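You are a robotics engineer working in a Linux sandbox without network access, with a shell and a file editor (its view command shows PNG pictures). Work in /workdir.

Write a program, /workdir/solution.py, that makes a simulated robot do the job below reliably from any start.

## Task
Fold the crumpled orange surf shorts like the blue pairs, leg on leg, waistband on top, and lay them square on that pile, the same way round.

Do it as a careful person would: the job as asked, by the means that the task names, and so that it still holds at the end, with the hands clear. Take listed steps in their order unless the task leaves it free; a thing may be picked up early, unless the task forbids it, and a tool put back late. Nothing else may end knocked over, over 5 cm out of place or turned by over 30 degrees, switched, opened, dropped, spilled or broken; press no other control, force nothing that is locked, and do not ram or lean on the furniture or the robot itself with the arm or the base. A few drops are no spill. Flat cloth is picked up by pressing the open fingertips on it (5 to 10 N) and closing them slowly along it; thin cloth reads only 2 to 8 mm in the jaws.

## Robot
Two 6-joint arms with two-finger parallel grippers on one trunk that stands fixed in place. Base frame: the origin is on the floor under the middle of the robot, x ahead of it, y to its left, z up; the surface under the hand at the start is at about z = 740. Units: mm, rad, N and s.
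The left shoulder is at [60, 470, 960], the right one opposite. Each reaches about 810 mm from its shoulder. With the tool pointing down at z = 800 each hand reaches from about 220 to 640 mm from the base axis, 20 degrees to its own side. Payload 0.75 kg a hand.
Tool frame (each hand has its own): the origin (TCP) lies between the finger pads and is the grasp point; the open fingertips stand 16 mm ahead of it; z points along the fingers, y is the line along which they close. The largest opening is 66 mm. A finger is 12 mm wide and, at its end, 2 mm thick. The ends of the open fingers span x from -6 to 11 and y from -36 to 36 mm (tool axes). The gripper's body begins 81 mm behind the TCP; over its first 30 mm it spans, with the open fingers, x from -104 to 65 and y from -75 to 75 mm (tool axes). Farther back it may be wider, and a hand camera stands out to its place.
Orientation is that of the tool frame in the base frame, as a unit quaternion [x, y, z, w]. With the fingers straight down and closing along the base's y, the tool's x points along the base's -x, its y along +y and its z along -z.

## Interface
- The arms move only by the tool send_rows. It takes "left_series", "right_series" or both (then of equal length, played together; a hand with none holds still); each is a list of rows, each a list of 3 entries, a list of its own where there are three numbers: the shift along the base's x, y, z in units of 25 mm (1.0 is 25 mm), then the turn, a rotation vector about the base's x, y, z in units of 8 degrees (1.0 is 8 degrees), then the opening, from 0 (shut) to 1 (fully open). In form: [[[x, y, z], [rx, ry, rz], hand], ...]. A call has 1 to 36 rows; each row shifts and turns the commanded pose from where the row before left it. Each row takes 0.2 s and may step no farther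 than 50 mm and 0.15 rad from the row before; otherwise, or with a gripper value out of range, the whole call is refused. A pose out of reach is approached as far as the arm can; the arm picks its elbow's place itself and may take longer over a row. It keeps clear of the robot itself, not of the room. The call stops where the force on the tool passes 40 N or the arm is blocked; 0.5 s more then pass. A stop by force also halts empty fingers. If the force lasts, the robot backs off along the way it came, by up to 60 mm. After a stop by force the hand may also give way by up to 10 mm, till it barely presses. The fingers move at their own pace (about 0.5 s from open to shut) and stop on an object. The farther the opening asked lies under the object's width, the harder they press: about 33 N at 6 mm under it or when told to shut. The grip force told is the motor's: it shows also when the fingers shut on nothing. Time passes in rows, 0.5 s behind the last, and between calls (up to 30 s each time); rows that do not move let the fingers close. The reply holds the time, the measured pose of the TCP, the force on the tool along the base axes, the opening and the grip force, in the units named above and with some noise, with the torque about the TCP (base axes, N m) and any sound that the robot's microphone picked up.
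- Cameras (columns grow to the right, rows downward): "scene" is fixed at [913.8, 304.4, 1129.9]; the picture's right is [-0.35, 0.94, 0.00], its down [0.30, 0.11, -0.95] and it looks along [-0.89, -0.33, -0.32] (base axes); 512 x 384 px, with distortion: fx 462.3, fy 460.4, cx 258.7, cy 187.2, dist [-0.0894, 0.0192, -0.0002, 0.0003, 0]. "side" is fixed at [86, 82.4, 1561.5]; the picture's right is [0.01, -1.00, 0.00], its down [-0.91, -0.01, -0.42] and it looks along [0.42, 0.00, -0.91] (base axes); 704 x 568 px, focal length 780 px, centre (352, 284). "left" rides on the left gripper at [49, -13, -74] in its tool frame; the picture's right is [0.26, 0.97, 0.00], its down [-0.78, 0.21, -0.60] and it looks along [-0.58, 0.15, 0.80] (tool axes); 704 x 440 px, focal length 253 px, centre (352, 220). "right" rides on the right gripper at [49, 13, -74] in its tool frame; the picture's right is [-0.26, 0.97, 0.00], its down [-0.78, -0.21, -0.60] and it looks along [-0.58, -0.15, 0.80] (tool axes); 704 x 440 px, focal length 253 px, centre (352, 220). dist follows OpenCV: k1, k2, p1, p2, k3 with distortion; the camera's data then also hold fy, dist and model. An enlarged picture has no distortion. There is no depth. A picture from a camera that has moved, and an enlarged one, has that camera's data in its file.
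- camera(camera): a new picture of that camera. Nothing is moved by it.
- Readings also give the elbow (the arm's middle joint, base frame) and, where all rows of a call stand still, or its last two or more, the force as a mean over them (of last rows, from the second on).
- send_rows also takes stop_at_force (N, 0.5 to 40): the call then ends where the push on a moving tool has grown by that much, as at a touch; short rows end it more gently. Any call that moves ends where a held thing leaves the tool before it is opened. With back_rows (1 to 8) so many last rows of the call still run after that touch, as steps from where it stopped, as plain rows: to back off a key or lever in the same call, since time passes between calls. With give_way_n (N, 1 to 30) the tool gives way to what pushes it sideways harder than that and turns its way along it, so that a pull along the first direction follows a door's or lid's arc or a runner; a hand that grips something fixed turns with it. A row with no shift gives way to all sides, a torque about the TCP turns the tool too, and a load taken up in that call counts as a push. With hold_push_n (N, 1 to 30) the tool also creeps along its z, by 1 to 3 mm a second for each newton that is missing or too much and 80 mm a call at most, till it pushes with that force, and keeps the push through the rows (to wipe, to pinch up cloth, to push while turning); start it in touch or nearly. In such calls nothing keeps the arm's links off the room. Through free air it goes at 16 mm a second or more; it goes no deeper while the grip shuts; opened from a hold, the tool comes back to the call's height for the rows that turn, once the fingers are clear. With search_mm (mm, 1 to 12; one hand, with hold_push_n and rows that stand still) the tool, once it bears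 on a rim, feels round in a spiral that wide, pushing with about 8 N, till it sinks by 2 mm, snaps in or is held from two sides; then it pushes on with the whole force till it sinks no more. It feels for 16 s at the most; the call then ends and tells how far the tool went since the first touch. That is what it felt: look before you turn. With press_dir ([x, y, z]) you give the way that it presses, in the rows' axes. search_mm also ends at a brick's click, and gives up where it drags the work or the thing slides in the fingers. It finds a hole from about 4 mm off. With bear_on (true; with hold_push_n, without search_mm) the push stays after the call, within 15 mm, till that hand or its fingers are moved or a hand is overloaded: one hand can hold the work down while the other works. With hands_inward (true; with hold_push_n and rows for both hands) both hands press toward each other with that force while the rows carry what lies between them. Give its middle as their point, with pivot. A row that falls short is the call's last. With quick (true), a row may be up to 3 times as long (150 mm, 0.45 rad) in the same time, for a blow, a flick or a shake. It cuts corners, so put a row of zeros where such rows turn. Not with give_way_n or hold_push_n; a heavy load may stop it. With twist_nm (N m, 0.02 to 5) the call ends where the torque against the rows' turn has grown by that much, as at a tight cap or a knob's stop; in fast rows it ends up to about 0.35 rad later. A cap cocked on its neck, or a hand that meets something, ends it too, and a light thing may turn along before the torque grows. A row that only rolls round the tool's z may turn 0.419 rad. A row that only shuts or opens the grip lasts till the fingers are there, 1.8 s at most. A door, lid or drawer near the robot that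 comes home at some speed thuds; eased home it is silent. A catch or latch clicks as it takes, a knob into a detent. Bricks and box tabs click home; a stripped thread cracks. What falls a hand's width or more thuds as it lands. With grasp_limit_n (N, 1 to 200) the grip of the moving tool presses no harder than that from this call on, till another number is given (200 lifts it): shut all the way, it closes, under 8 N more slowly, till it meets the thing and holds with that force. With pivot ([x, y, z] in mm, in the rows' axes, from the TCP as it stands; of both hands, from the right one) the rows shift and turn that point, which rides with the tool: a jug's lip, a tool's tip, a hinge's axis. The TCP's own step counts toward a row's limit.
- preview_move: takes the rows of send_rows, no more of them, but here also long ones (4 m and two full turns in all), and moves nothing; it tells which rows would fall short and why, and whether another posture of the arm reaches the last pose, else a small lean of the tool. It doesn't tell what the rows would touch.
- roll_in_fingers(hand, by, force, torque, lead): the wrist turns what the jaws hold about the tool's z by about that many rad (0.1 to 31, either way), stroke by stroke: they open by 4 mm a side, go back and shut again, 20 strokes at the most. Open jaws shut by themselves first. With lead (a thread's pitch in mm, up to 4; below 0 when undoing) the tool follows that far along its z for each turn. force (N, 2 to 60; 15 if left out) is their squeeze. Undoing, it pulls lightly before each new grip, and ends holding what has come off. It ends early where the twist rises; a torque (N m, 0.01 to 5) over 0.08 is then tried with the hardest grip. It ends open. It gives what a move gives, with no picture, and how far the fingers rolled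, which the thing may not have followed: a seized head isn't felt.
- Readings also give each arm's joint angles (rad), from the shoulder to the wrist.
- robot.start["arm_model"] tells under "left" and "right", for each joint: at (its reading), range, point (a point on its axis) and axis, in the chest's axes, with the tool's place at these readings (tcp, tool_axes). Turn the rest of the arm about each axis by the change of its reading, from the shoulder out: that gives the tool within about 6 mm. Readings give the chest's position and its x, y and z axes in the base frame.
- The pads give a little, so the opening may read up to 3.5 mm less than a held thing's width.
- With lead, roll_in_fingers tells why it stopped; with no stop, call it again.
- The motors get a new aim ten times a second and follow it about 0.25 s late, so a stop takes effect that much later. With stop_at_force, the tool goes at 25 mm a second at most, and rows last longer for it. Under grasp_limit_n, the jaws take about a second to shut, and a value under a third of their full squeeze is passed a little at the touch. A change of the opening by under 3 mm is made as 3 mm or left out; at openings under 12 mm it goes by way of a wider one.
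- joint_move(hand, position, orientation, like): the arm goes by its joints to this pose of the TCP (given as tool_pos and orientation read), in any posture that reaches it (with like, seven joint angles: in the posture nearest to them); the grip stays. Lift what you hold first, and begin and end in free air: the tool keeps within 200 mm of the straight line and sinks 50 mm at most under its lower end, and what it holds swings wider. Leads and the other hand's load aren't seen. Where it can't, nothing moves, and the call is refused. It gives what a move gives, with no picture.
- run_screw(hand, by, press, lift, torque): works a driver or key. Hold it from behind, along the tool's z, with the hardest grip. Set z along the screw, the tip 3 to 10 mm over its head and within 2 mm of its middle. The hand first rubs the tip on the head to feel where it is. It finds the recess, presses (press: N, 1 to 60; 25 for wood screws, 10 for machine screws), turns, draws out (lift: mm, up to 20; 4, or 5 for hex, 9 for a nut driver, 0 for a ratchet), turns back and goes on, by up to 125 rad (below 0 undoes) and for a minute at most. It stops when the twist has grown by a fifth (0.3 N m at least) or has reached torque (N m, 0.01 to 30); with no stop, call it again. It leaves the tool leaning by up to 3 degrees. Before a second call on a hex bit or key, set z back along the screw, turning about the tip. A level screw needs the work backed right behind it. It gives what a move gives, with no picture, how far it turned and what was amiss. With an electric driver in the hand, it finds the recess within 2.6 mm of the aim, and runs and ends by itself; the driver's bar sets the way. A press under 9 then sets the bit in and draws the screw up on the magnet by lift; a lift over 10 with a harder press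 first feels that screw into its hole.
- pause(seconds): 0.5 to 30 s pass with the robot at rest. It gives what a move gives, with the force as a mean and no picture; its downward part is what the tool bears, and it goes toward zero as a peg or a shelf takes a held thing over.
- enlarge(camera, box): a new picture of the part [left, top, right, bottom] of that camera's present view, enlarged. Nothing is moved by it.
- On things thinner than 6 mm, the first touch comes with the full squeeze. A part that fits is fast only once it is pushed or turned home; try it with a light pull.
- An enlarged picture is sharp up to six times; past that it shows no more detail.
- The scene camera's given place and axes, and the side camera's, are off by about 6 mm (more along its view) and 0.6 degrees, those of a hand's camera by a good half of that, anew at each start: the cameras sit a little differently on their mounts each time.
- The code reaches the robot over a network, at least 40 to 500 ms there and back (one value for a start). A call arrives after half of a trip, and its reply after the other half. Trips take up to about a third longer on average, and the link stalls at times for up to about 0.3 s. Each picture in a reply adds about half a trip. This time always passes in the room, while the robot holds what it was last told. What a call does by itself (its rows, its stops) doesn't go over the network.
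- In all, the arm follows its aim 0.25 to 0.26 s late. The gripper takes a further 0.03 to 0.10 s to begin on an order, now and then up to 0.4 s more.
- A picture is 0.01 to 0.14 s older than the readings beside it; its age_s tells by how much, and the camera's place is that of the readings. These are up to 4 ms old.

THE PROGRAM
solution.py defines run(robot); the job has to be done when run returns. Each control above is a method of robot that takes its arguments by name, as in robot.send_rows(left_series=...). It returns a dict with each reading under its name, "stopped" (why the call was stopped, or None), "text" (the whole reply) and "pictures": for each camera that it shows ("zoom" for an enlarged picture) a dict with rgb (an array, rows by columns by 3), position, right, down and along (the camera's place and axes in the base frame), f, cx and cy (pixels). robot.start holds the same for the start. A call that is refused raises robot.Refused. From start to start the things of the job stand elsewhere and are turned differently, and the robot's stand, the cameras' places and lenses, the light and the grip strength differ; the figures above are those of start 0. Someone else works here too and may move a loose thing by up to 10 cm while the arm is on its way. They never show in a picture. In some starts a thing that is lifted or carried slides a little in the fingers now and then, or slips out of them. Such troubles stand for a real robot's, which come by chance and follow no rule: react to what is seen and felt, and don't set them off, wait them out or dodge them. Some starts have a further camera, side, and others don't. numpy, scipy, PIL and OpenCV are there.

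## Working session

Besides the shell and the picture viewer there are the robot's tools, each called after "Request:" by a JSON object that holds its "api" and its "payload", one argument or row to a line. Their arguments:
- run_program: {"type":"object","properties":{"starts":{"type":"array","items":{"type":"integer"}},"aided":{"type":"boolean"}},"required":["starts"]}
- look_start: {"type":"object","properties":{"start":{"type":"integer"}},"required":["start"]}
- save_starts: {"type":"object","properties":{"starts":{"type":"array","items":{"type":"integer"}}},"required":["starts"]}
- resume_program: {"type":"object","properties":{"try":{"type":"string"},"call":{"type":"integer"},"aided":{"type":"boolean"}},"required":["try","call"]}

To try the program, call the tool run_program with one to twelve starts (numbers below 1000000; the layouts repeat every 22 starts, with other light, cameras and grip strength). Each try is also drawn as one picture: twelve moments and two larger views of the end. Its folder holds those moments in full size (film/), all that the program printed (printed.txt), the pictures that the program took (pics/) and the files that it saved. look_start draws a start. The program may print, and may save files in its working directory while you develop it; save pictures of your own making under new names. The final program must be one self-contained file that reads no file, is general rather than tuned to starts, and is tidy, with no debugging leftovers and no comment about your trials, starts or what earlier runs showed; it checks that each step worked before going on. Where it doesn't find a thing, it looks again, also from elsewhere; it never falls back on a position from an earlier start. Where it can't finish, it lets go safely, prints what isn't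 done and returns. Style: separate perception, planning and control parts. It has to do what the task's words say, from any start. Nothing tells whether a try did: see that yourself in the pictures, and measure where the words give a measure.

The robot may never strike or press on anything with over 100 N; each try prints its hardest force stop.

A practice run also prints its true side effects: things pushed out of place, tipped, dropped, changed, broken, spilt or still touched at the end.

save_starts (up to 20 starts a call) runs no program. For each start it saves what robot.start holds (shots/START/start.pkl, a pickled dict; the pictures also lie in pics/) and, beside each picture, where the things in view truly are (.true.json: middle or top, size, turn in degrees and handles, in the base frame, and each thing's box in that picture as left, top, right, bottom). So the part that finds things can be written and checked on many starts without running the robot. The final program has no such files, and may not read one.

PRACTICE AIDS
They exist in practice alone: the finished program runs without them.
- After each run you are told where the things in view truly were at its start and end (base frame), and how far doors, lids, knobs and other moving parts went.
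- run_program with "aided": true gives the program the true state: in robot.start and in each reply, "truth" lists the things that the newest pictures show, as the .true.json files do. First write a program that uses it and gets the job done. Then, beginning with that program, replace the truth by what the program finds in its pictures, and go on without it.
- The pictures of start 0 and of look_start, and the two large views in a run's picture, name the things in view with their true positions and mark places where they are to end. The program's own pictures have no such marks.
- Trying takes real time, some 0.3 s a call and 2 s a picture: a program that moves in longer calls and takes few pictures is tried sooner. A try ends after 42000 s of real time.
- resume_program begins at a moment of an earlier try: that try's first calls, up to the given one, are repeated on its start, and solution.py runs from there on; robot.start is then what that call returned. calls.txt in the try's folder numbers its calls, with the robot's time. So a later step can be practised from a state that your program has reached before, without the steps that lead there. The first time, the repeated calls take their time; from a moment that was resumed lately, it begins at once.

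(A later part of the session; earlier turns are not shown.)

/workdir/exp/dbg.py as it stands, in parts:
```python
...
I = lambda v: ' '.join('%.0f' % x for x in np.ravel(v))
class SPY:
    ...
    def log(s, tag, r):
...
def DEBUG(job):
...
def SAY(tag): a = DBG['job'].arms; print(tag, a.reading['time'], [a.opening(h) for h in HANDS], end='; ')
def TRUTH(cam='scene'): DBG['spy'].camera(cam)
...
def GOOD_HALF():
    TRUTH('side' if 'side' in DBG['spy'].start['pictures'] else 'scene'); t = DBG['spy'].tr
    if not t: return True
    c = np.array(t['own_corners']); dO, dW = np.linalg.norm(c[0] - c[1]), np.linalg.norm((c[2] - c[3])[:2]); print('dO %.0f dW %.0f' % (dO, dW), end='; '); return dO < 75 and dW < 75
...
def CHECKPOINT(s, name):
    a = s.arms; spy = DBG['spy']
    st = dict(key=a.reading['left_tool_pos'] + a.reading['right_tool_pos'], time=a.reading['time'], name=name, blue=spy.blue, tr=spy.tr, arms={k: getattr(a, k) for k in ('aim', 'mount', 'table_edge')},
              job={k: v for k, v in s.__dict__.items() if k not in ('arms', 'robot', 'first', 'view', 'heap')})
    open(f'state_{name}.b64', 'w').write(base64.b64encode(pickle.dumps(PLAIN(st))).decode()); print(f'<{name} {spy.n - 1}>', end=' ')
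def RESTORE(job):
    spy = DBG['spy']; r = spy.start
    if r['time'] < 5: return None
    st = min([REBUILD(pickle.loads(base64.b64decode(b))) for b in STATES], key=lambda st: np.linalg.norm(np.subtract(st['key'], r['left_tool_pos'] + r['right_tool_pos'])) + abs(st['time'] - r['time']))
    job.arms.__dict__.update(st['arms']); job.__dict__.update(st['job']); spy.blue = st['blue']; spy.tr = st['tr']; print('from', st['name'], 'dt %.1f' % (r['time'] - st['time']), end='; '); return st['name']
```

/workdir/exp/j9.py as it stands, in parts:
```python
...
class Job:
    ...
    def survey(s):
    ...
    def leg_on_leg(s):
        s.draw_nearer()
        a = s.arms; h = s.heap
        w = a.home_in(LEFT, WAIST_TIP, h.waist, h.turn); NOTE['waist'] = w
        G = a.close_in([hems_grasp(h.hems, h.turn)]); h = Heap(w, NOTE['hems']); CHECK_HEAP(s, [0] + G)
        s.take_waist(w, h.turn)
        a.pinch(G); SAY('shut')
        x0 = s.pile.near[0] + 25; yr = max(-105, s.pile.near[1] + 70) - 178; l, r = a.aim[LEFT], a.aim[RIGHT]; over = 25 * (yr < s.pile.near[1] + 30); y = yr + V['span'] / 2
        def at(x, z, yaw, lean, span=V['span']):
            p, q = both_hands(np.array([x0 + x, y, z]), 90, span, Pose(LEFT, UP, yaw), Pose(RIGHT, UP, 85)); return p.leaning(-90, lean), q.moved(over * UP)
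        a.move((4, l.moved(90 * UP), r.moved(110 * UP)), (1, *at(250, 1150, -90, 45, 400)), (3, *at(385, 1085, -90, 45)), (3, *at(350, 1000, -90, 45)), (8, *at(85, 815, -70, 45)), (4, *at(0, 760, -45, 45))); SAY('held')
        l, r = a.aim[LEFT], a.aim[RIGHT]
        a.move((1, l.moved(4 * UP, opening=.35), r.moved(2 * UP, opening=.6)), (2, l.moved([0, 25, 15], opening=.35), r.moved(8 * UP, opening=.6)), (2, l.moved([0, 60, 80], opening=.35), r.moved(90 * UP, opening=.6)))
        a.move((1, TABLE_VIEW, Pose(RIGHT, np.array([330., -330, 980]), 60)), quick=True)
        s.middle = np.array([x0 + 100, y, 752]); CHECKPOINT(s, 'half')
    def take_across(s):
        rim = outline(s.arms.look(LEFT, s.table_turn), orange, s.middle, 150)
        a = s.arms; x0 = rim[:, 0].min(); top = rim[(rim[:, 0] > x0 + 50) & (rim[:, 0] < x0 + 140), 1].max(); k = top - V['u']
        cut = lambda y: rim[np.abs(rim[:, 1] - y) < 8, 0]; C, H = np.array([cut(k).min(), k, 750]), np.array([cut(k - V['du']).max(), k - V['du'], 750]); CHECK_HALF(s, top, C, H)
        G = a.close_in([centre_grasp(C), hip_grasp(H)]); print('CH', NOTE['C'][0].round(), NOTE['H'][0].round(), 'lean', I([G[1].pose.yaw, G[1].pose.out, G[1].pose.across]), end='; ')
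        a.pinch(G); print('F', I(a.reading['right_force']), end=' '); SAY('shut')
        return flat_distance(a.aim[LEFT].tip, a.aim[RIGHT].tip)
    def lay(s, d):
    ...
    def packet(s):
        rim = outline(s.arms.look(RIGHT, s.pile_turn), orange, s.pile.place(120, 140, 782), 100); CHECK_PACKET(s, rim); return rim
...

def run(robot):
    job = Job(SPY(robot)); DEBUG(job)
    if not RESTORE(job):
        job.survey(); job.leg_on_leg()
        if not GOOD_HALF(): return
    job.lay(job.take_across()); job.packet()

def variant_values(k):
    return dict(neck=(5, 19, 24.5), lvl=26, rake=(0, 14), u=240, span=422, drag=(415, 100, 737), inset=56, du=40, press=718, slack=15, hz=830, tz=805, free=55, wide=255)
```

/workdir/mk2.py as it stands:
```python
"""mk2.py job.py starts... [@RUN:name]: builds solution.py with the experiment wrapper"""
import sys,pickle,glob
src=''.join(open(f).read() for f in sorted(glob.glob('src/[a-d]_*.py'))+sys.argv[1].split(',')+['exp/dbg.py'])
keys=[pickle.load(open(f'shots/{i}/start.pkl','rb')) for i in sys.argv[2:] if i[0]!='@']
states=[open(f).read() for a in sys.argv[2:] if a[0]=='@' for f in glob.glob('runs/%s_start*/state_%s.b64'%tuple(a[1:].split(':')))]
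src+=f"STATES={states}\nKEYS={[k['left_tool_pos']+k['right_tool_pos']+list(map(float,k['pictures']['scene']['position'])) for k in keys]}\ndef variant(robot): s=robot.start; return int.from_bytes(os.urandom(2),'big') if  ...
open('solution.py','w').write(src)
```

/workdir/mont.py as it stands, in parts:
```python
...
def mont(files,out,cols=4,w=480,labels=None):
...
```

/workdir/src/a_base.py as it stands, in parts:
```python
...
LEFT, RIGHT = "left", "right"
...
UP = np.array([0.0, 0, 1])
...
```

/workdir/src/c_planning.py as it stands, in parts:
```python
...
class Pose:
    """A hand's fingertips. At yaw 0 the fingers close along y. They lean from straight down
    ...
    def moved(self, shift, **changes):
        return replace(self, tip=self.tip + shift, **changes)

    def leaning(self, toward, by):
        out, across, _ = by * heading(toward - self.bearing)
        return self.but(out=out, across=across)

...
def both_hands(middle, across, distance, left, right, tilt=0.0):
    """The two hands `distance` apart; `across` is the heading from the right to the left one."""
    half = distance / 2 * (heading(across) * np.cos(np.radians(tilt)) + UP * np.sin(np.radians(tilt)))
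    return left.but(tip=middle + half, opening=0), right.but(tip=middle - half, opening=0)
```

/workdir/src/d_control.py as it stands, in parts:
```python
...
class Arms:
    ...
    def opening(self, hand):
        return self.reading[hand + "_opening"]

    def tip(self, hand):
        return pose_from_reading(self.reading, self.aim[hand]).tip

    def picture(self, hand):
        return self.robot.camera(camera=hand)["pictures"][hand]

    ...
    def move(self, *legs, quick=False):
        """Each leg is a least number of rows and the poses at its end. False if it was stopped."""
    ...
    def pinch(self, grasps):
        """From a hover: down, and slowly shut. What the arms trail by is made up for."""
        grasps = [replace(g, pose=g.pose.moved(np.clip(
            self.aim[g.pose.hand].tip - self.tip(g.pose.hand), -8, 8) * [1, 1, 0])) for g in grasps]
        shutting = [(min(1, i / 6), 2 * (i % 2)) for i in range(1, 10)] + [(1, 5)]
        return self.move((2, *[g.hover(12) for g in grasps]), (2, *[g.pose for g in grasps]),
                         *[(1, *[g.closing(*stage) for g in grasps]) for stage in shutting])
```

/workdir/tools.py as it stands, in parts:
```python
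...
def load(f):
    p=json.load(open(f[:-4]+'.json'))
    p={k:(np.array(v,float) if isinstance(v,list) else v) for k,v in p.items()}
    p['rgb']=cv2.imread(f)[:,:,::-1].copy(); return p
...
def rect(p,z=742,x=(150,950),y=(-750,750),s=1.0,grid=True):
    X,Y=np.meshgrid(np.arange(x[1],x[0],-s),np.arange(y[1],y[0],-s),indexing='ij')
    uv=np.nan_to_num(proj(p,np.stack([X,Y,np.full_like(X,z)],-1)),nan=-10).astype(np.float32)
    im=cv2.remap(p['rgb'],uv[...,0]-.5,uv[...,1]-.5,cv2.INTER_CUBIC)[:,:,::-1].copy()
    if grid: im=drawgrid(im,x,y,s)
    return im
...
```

Request:
{"api": "resume_program", "payload": {
  "try": "022_start18",
  "call": 56,
  "aided": true
}}

```text
start 18: the program ran to its end; ended at 110 s after 25 calls; force stops 0; side effects: none; picture: runs/025_start18/film.png
truly, at the start (base frame, mm): orange surf shorts middle [476.0, 23.0, 767.0], its own corners (two of the hem, then the upper outer ends) [[518.0, -17.0, 741.0], [519.0, 108.0, 741.0], [519.0, 50.0, 753.0], [565.0, 17.0, 741.0]], the middle of its top edge [509.0, 162.0, 773.0], 24% lying open; folded blue shorts middle [436.0, -410.0, 764.0], turned -89.0 degrees; folded blue shorts middle [428.0, -413.0, 748.0], turned -91.0 degrees
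truly, at the end (base frame, mm): orange surf shorts middle [401.0, -370.0, 784.0], its own corners (two of the hem, then the upper outer ends) [[479.0, -487.0, 783.0], [521.0, -463.0, 784.0], [539.0, -409.0, 779.0], [540.0, -434.0, 803.0]], the middle of its top edge [521.0, -259.0, 812.0], 28% lying open
variant 32234; from half dt 0.0; top err 11 CH 283 559 -67; CH 273.0 557.0 lean 0 0 -0; F -2 2 18 shut 83.4 [3.5, 8.2]; up 85.2 [3.5, 6.6]; hang 88.0 [3.5, 6.2]; [ 262 -300, 230 -305, 151 -328, 176 -383, 3 -383 z 798 751 ] 
down 93.3 [3.1, 6.2]; 6.6 [ 252 184, 283 150, 284 94, 293 118, 219 -48 z 783 780 ] 

seen -17 279 -16 280 | O0 181 236, O1 223 213, W2 242 159, W3 243 184, N 227 9 top 817 t 109.7;
```

Request:
{"api": "resume_program", "payload": {
  "try": "022_start6",
  "call": 56,
  "aided": true
}}

```text
start 6: the program ran to its end; ended at 104 s after 22 calls; force stops 0; side effects: none; picture: runs/026_start6/film.png
truly, at the start (base frame, mm): orange surf shorts middle [447.0, 39.0, 767.0], its own corners (two of the hem, then the upper outer ends) [[496.0, 9.0, 741.0], [471.0, 130.0, 741.0], [483.0, 74.0, 753.0], [535.0, 52.0, 741.0]], the middle of its top edge [450.0, 181.0, 773.0], 24% lying open
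truly, at the end (base frame, mm): orange surf shorts middle [399.0, -382.0, 783.0], its own corners (two of the hem, then the upper outer ends) [[484.0, -497.0, 778.0], [541.0, -458.0, 774.0], [530.0, -438.0, 778.0], [541.0, -449.0, 807.0]], the middle of its top edge [530.0, -271.0, 804.0], 29% lying open
variant 12613; from half dt 0.0; top err 13 CH 278 553 -56; CH 271.0 558.0 lean 0 0 -0; F 1 5 16 shut 77.8 [6.6, 7.7]; up 79.6 [2.1, 6.6]; hang 82.4 [2.1, 6.6]; [ 275 -281, 222 -285, 190 -307, 196 -372, 18 -343 z 806 743 ] 
down 87.5 [2.1, 5.9]; 5.9 [ 257 192, 291 135, 283 122, 297 130, 229 -39 z 777 762 ] 

seen -23 278 -22 294 | O0 185 246, O1 243 208, W2 232 188, W3 243 199, N 235 21 top 815 t 103.7;
```

```bash
cd /workdir && cat mont.py; ls runs/023_start7/pics runs/024_start15/pics | head -40; python - <<'E'
from tools import *
ims=[];labs=[]
for R in ['023_start7','024_start15','025_start18','026_start6']:
    F=sorted(glob.glob(f'runs/{R}/pics/*right.png'))
    for f in F[:2]: ims.append(cv2.imread(f)); labs.append(R+f[-13:])
mont(ims,'tmp/a2.png',2,704,labs)
E
```

```text
import sys,cv2,numpy as np
def mont(files,out,cols=4,w=480,labels=None):
    ims=[]
    for i,f in enumerate(files):
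        im=cv2.imread(f) if isinstance(f,str) else f
        if im is None: im=np.zeros((100,100,3),np.uint8)
        im=cv2.resize(im,(w,int(im.shape[0]*w/im.shape[1])),interpolation=cv2.INTER_AREA)
        lab=labels[i] if labels else (f if isinstance(f,str) else str(i))
        cv2.putText(im,str(lab)[-40:],(4,14),0,0.45,(0,0,0),3);cv2.putText(im,str(lab)[-40:],(4,14),0,0.45,(255,255,255),1)
        ims.append(im)
    h=max(i.shape[0] for i in ims)
    rows=(len(ims)+cols-1)//cols
    o=np.zeros((rows*h,cols*w,3),np.uint8)
    for i,im in enumerate(ims): o[i//cols*h:i//cols*h+im.shape[0],i%cols*w:i%cols*w+w]=im
    cv2.imwrite(out,o)
if __name__=='__main__':
    mont(sys.argv[4:],sys.argv[1],int(sys.argv[2]),int(sys.argv[3]))
runs/023_start7/pics:
061_left.json
061_left.png
064_left.json
064_left.png
065_right.json
065_right.png
067_left.json
067_left.png
068_right.json
068_right.png
073_left.json
073_left.png
082_left.json
082_left.png
087_right.json
087_right.png

runs/024_start15/pics:
053_left.json
053_left.png
056_left.json
056_left.png
057_right.json
057_right.png
059_left.json
059_left.png
060_right.json
060_right.png
065_left.json
065_left.png
074_left.json
074_left.png
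079_right.json
079_right.png
```

View /workdir/tmp/a2.png

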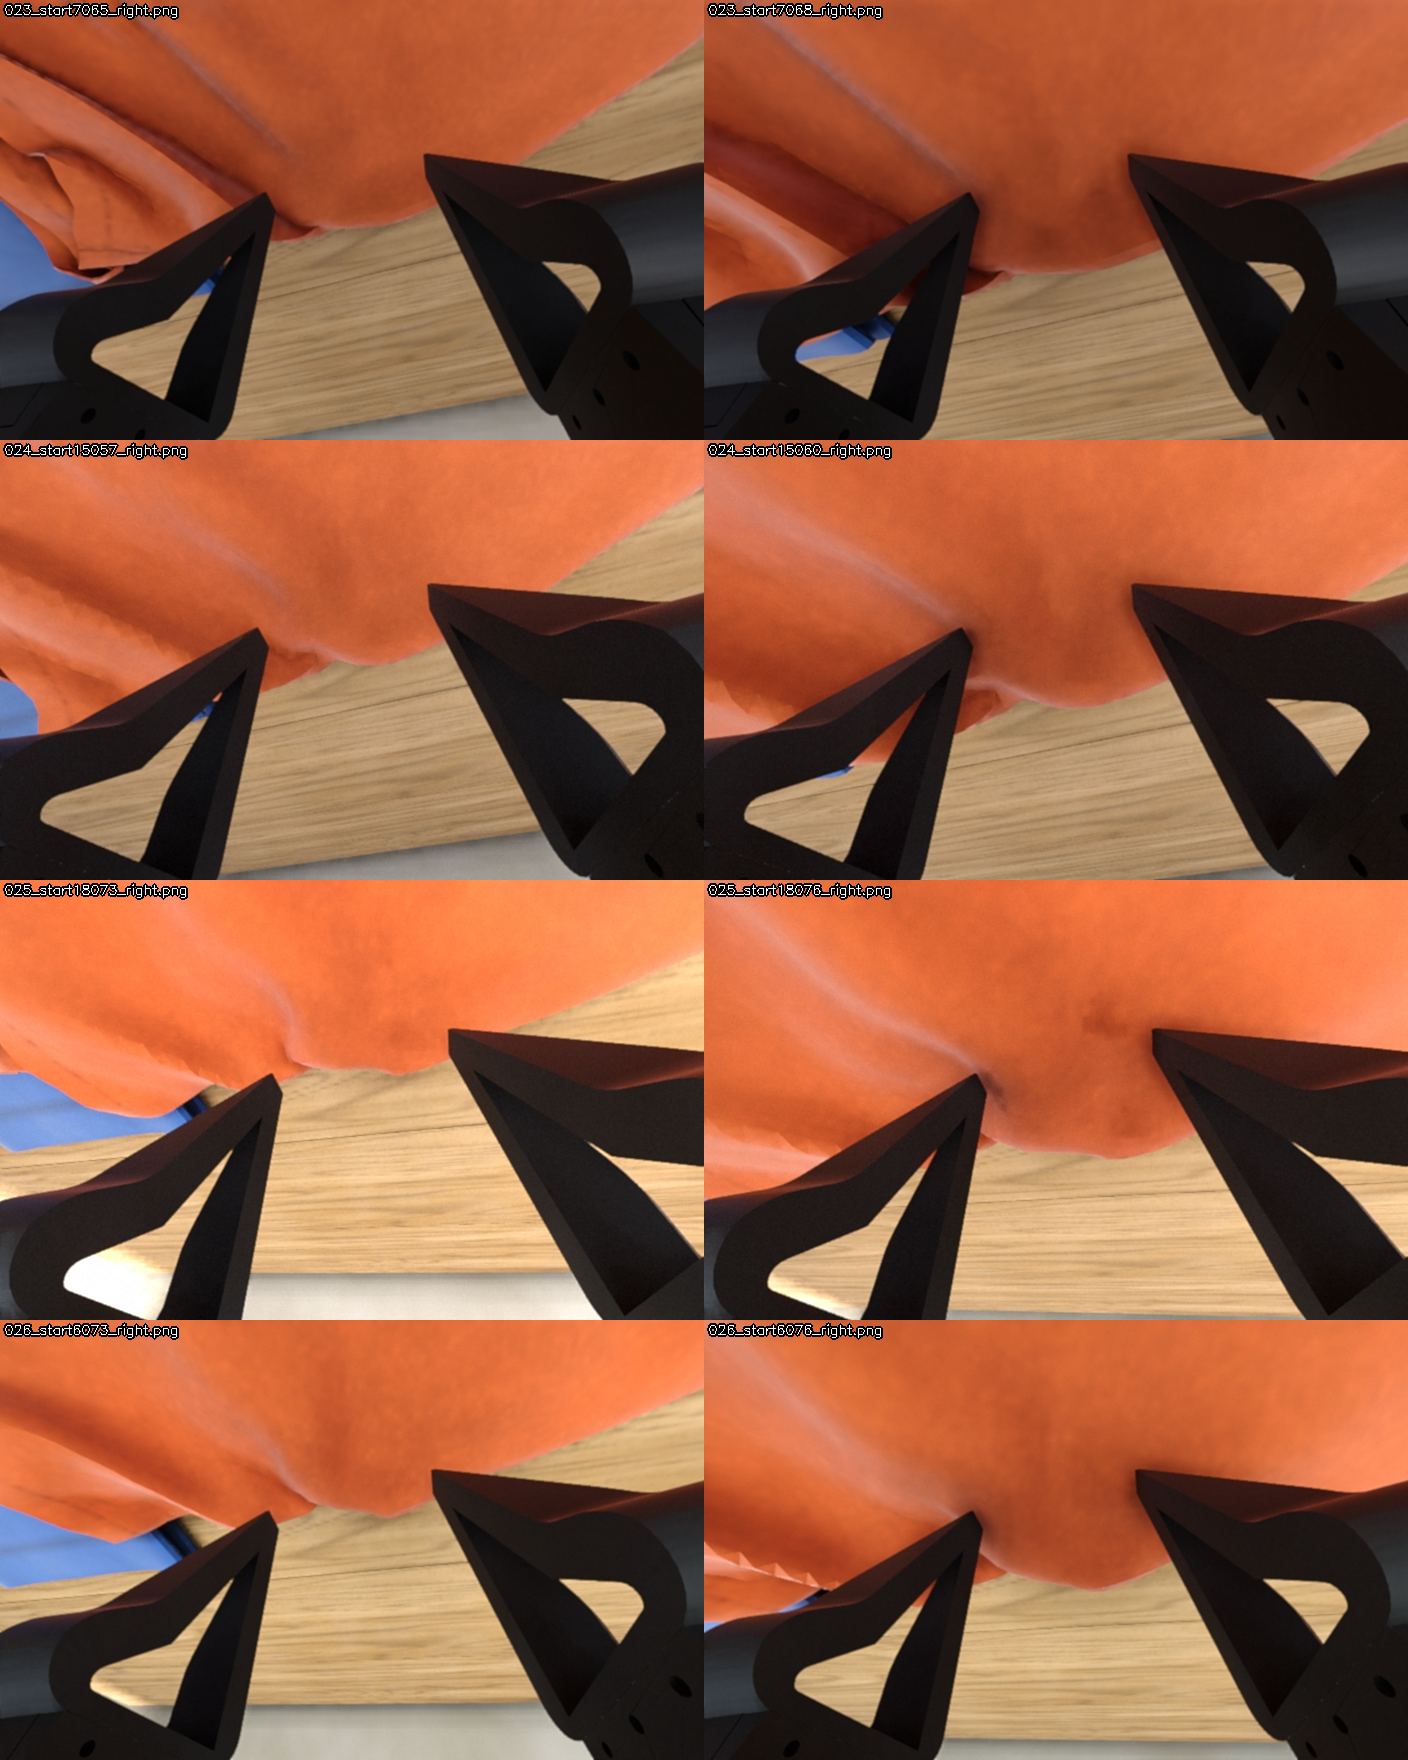

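```bash
cd /workdir && cat > mkstate.py <<'E'
"""mkstate.py RUN name time-tag starts: a state for the call that printed '<tag> <time>', from the half state"""
import sys,re,json,pickle,base64,numpy as np
run,name,tag=sys.argv[1:4]
for s in sys.argv[4:]:
    R=f'runs/{run}_start{s}'; st=pickle.loads(base64.b64decode(open(R+'/state_half.b64').read()))
    t=float(re.search(tag+r' ([0-9.]+) \[',open(R+'/printed.txt').read()).group(1))
    d=[d for d in map(json.loads,open(R+'/log.jsonl')) if d['tag']=='move' and d['time']==t][0]
    st.update(key=d['left_tool_pos']+d['right_tool_pos'],time=t,name=name)
    st['arms']['aim']={h:('obj','Pose',dict(hand=h,tip=np.array(v[:3]),yaw=v[3],out=v[4],across=v[5],opening=v[6])) for h,v in d['aim'].items()}
    open(f'{R}/state_{name}.b64','w').write(base64.b64encode(pickle.dumps(st)).decode()); print(s,d['call'],end='; ')
E
python mkstate.py 022 grip shut 0 3 5 6 7 8 10 11 12 15 17 18
cp exp/j9.py exp/j10.py; python - <<'E'
s=open('exp/j10.py').read()
s=s.replace("""        a.pinch(G); SAY('shut')
        x0 = s.pile.near[0] + 25;""","""        a.pinch(G); SAY('shut'); CHECKPOINT(s, 'grip')
    def draw_out(s):
        a = s.arms; x0 = s.pile.near[0] + 25;""")
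old=s[s.index("        a.move((4, l.moved(90 * UP), r.moved(110 * UP))"):s.index("SAY('held')")]
s=s.replace(old,"""        for legs in [[(4, l.moved(90 * UP), r.moved(110 * UP)), (1, *at(250, 1150, -90, 45, 400))], [(3, *at(385, 1085, -90, 45))], [(3, *at(350, 1000, -90, 45))], [(4, *at(217, 907, -80, 45))], [(4, *at(85, 815, -70, 45))], [(4, *at(0, 760, -45, 45))]]:
            a.move(*legs); TRUTH('scene'); TRUTH('side'); a.picture(RIGHT); t = DBG['spy'].tr; print(a.opening(LEFT), a.opening(RIGHT), I(a.tip(RIGHT)), '|', ', '.join(I(q) for q in t['own_corners'] + [t['neck']]))
        """)
a=s.index("def run(robot):"); b=s.index("def variant_values")
s=s[:a]+'''def run(robot):
    job = Job(SPY(robot)); DEBUG(job); at = RESTORE(job)
    if not at: job.survey(); job.leg_on_leg()
    if at != 'half':
        job.draw_out()
        if not GOOD_HALF() or at: return
    job.lay(job.take_across()); job.packet()

'''+s[b:]
open('exp/j10.py','w').write(s)
E
python mk2.py exp/j10.py 0 @022:grip
```

```text
0 47; 3 43; 5 48; 6 53; 7 47; 8 41; 10 42; 11 45; 12 42; 15 41; 17 53; 18 53; 
```

Request:
{"api": "resume_program", "payload": {
  "try": "022_start7",
  "call": 47,
  "aided": true
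}}

```text
start 7: the program ran to its end; ended at 67 s after 27 calls; force stops 0; side effects: none; picture: runs/027_start7/film.png
truly, at the start (base frame, mm): orange surf shorts middle [488.0, 18.0, 767.0], its own corners (two of the hem, then the upper outer ends) [[536.0, -14.0, 741.0], [515.0, 108.0, 741.0], [525.0, 51.0, 753.0], [576.0, 28.0, 741.0]], the middle of its top edge [496.0, 160.0, 773.0], 24% lying open; folded blue shorts middle [436.0, -410.0, 764.0], turned -89.0 degrees; folded blue shorts middle [428.0, -413.0, 748.0], turned -91.0 degrees
truly, at the end (base frame, mm): orange surf shorts middle [405.0, -79.0, 753.0], its own corners (two of the hem, then the upper outer ends) [[495.0, -285.0, 792.0], [518.0, -314.0, 792.0], [486.0, 140.0, 748.0], [465.0, 145.0, 774.0]], the middle of its top edge [312.0, 151.0, 765.0], 46% lying open; folded blue shorts middle [436.0, -410.0, 764.0], turned -89.0 degrees; folded blue shorts middle [428.0, -413.0, 748.0], turned -91.0 degrees
variant 50447; from grip dt 0.0; 3.1 6.0 578 -265 1170 | 574 -301 990, 542 -296 955, 612 110 948, 653 109 1001, 580 120 1139
3.1 6.0 708 -268 1096 | 712 -307 916, 682 -304 877, 731 113 880, 778 112 930, 705 120 1066
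3.1 5.8 674 -269 1017 | 666 -306 829, 635 -301 801, 681 117 794, 727 117 841, 670 124 987
3.1 5.6 540 -271 919 | 624 -314 763, 605 -305 742, 628 117 744, 624 128 761, 535 127 888
3.1 5.6 407 -272 836 | 566 -286 804, 585 -309 786, 553 129 748, 535 137 772, 399 131 805
3.1 5.7 328 -275 790 | 496 -286 792, 518 -314 792, 486 138 748, 465 144 773, 317 134 764
held 62.1 [3.1, 5.7]; <half 26> dO 37 dW 22;
```

Request:
{"api": "resume_program", "payload": {
  "try": "022_start11",
  "call": 45,
  "aided": true
}}

```text
start 11: the program ran to its end; ended at 56 s after 27 calls; force stops 0; side effects: none; picture: runs/028_start11/film.png
truly, at the start (base frame, mm): orange surf shorts middle [469.0, 63.0, 767.0], its own corners (two of the hem, then the upper outer ends) [[505.0, 19.0, 741.0], [520.0, 143.0, 741.0], [514.0, 85.0, 753.0], [556.0, 48.0, 741.0]], the middle of its top edge [516.0, 198.0, 773.0], 24% lying open; folded blue shorts middle [436.0, -410.0, 764.0], turned -89.0 degrees; folded blue shorts middle [428.0, -413.0, 748.0], turned -91.0 degrees
truly, at the end (base frame, mm): orange surf shorts middle [487.0, -54.0, 757.0], its own corners (two of the hem, then the upper outer ends) [[567.0, -106.0, 742.0], [572.0, -297.0, 783.0], [492.0, 103.0, 741.0], [492.0, 183.0, 742.0]], the middle of its top edge [328.0, 148.0, 766.0], 55% lying open; folded blue shorts middle [436.0, -410.0, 764.0], turned -89.0 degrees; folded blue shorts middle [428.0, -413.0, 748.0], turned -91.0 degrees
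variant 56784; from grip dt 0.0; 2.7 1.9 570 -267 1172 | 569 -122 742, 586 -280 914, 573 92 953, 550 135 970, 572 130 1140
2.7 1.9 701 -273 1100 | 596 -112 742, 690 -291 843, 702 91 887, 678 137 901, 701 134 1069
2.7 1.9 670 -282 1016 | 595 -113 741, 669 -286 757, 675 98 808, 657 142 822, 666 140 994
2.7 1.9 536 -283 921 | 595 -112 741, 646 -306 742, 620 90 741, 629 175 757, 532 140 894
2.7 1.9 403 -285 839 | 588 -110 741, 622 -300 742, 558 103 741, 553 176 742, 402 140 815
2.7 1.9 318 -285 789 | 567 -106 742, 572 -298 781, 492 103 741, 485 181 742, 326 138 773
held 52.2 [2.7, 1.9]; <half 26> dO 195 dW 80;
```

```bash
cd /workdir && python - <<'E'
from tools import *
ims=[];labs=[]
for R in ['027_start7','028_start11']:
    for c in ['scene','side']:
        F=sorted(glob.glob(f'runs/{R}/pics/*{c}.png'))
        for f in F[:6]:
            im=cv2.imread(f); ims.append(cv2.resize(im,(400,310))); labs.append(R+f[-13:])
mont(ims,'tmp/a2.png',6,330,labs)
E
```

```text
(no output)
```

View /workdir/tmp/a2.png

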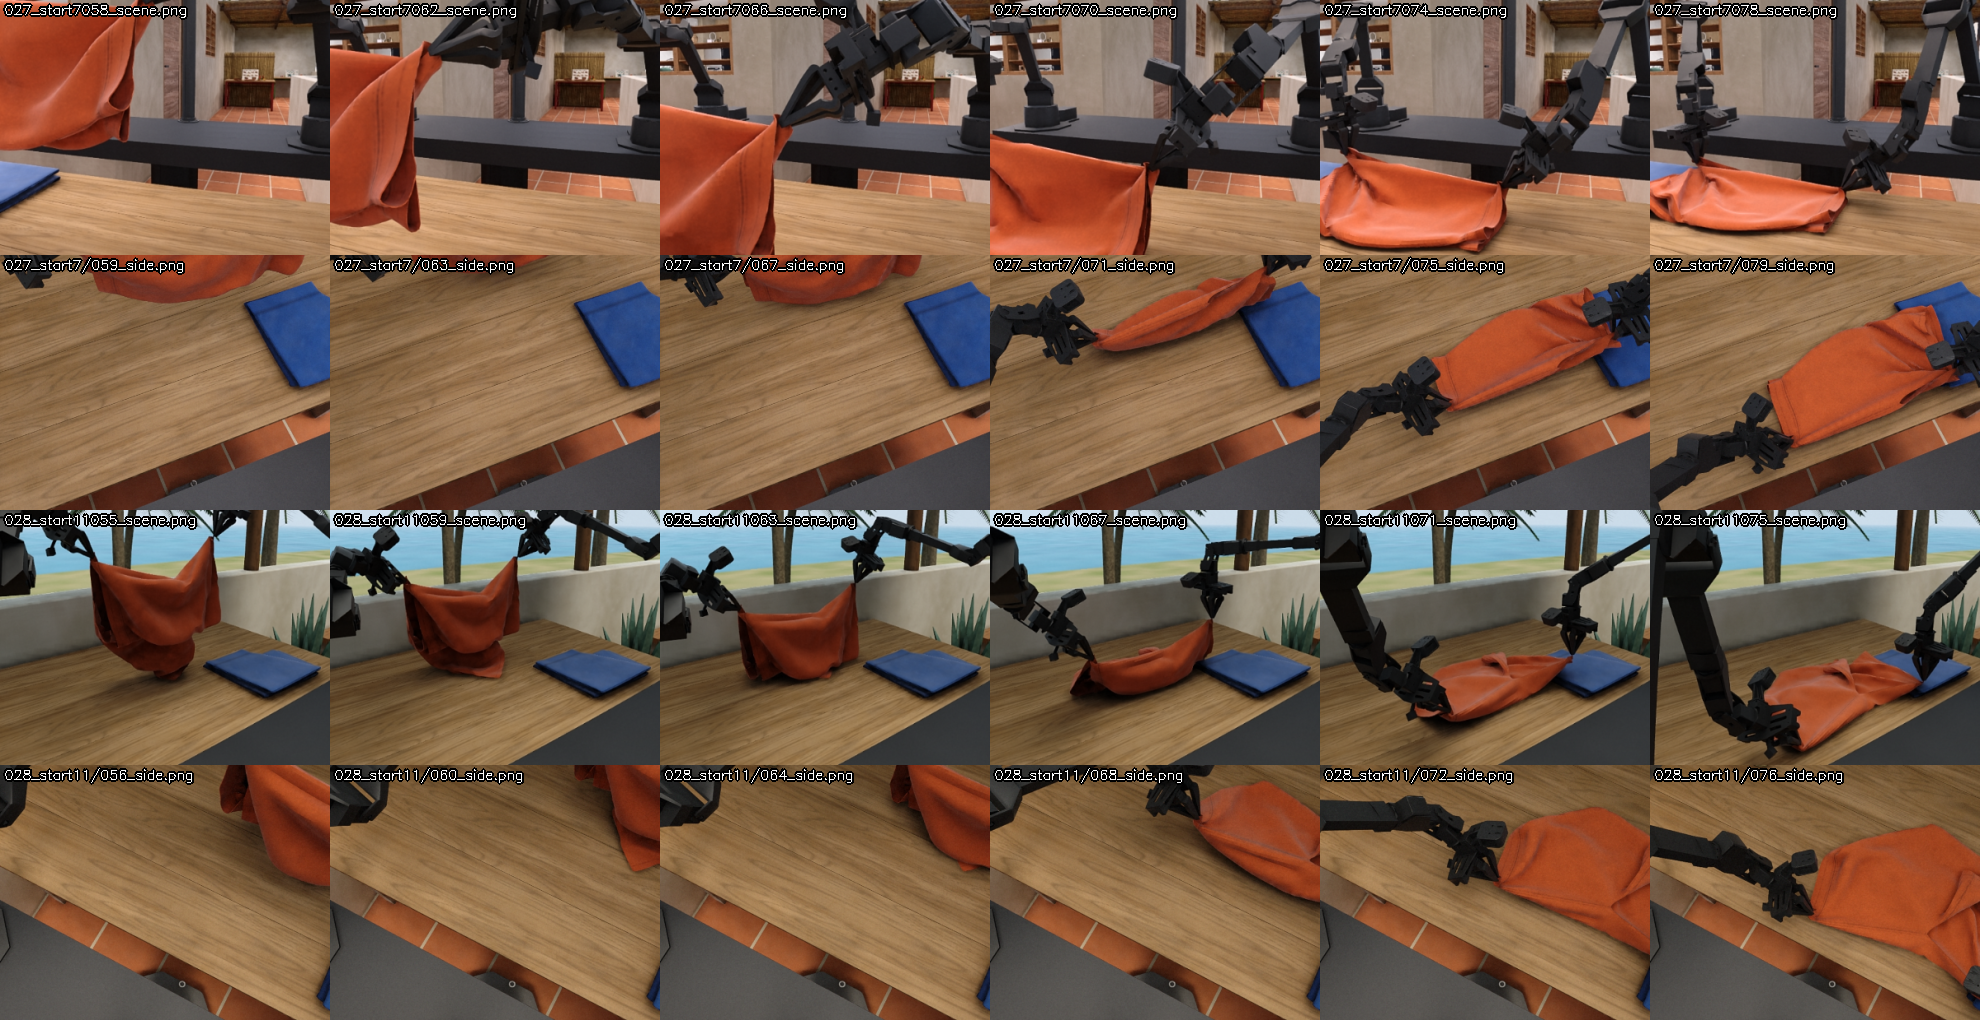

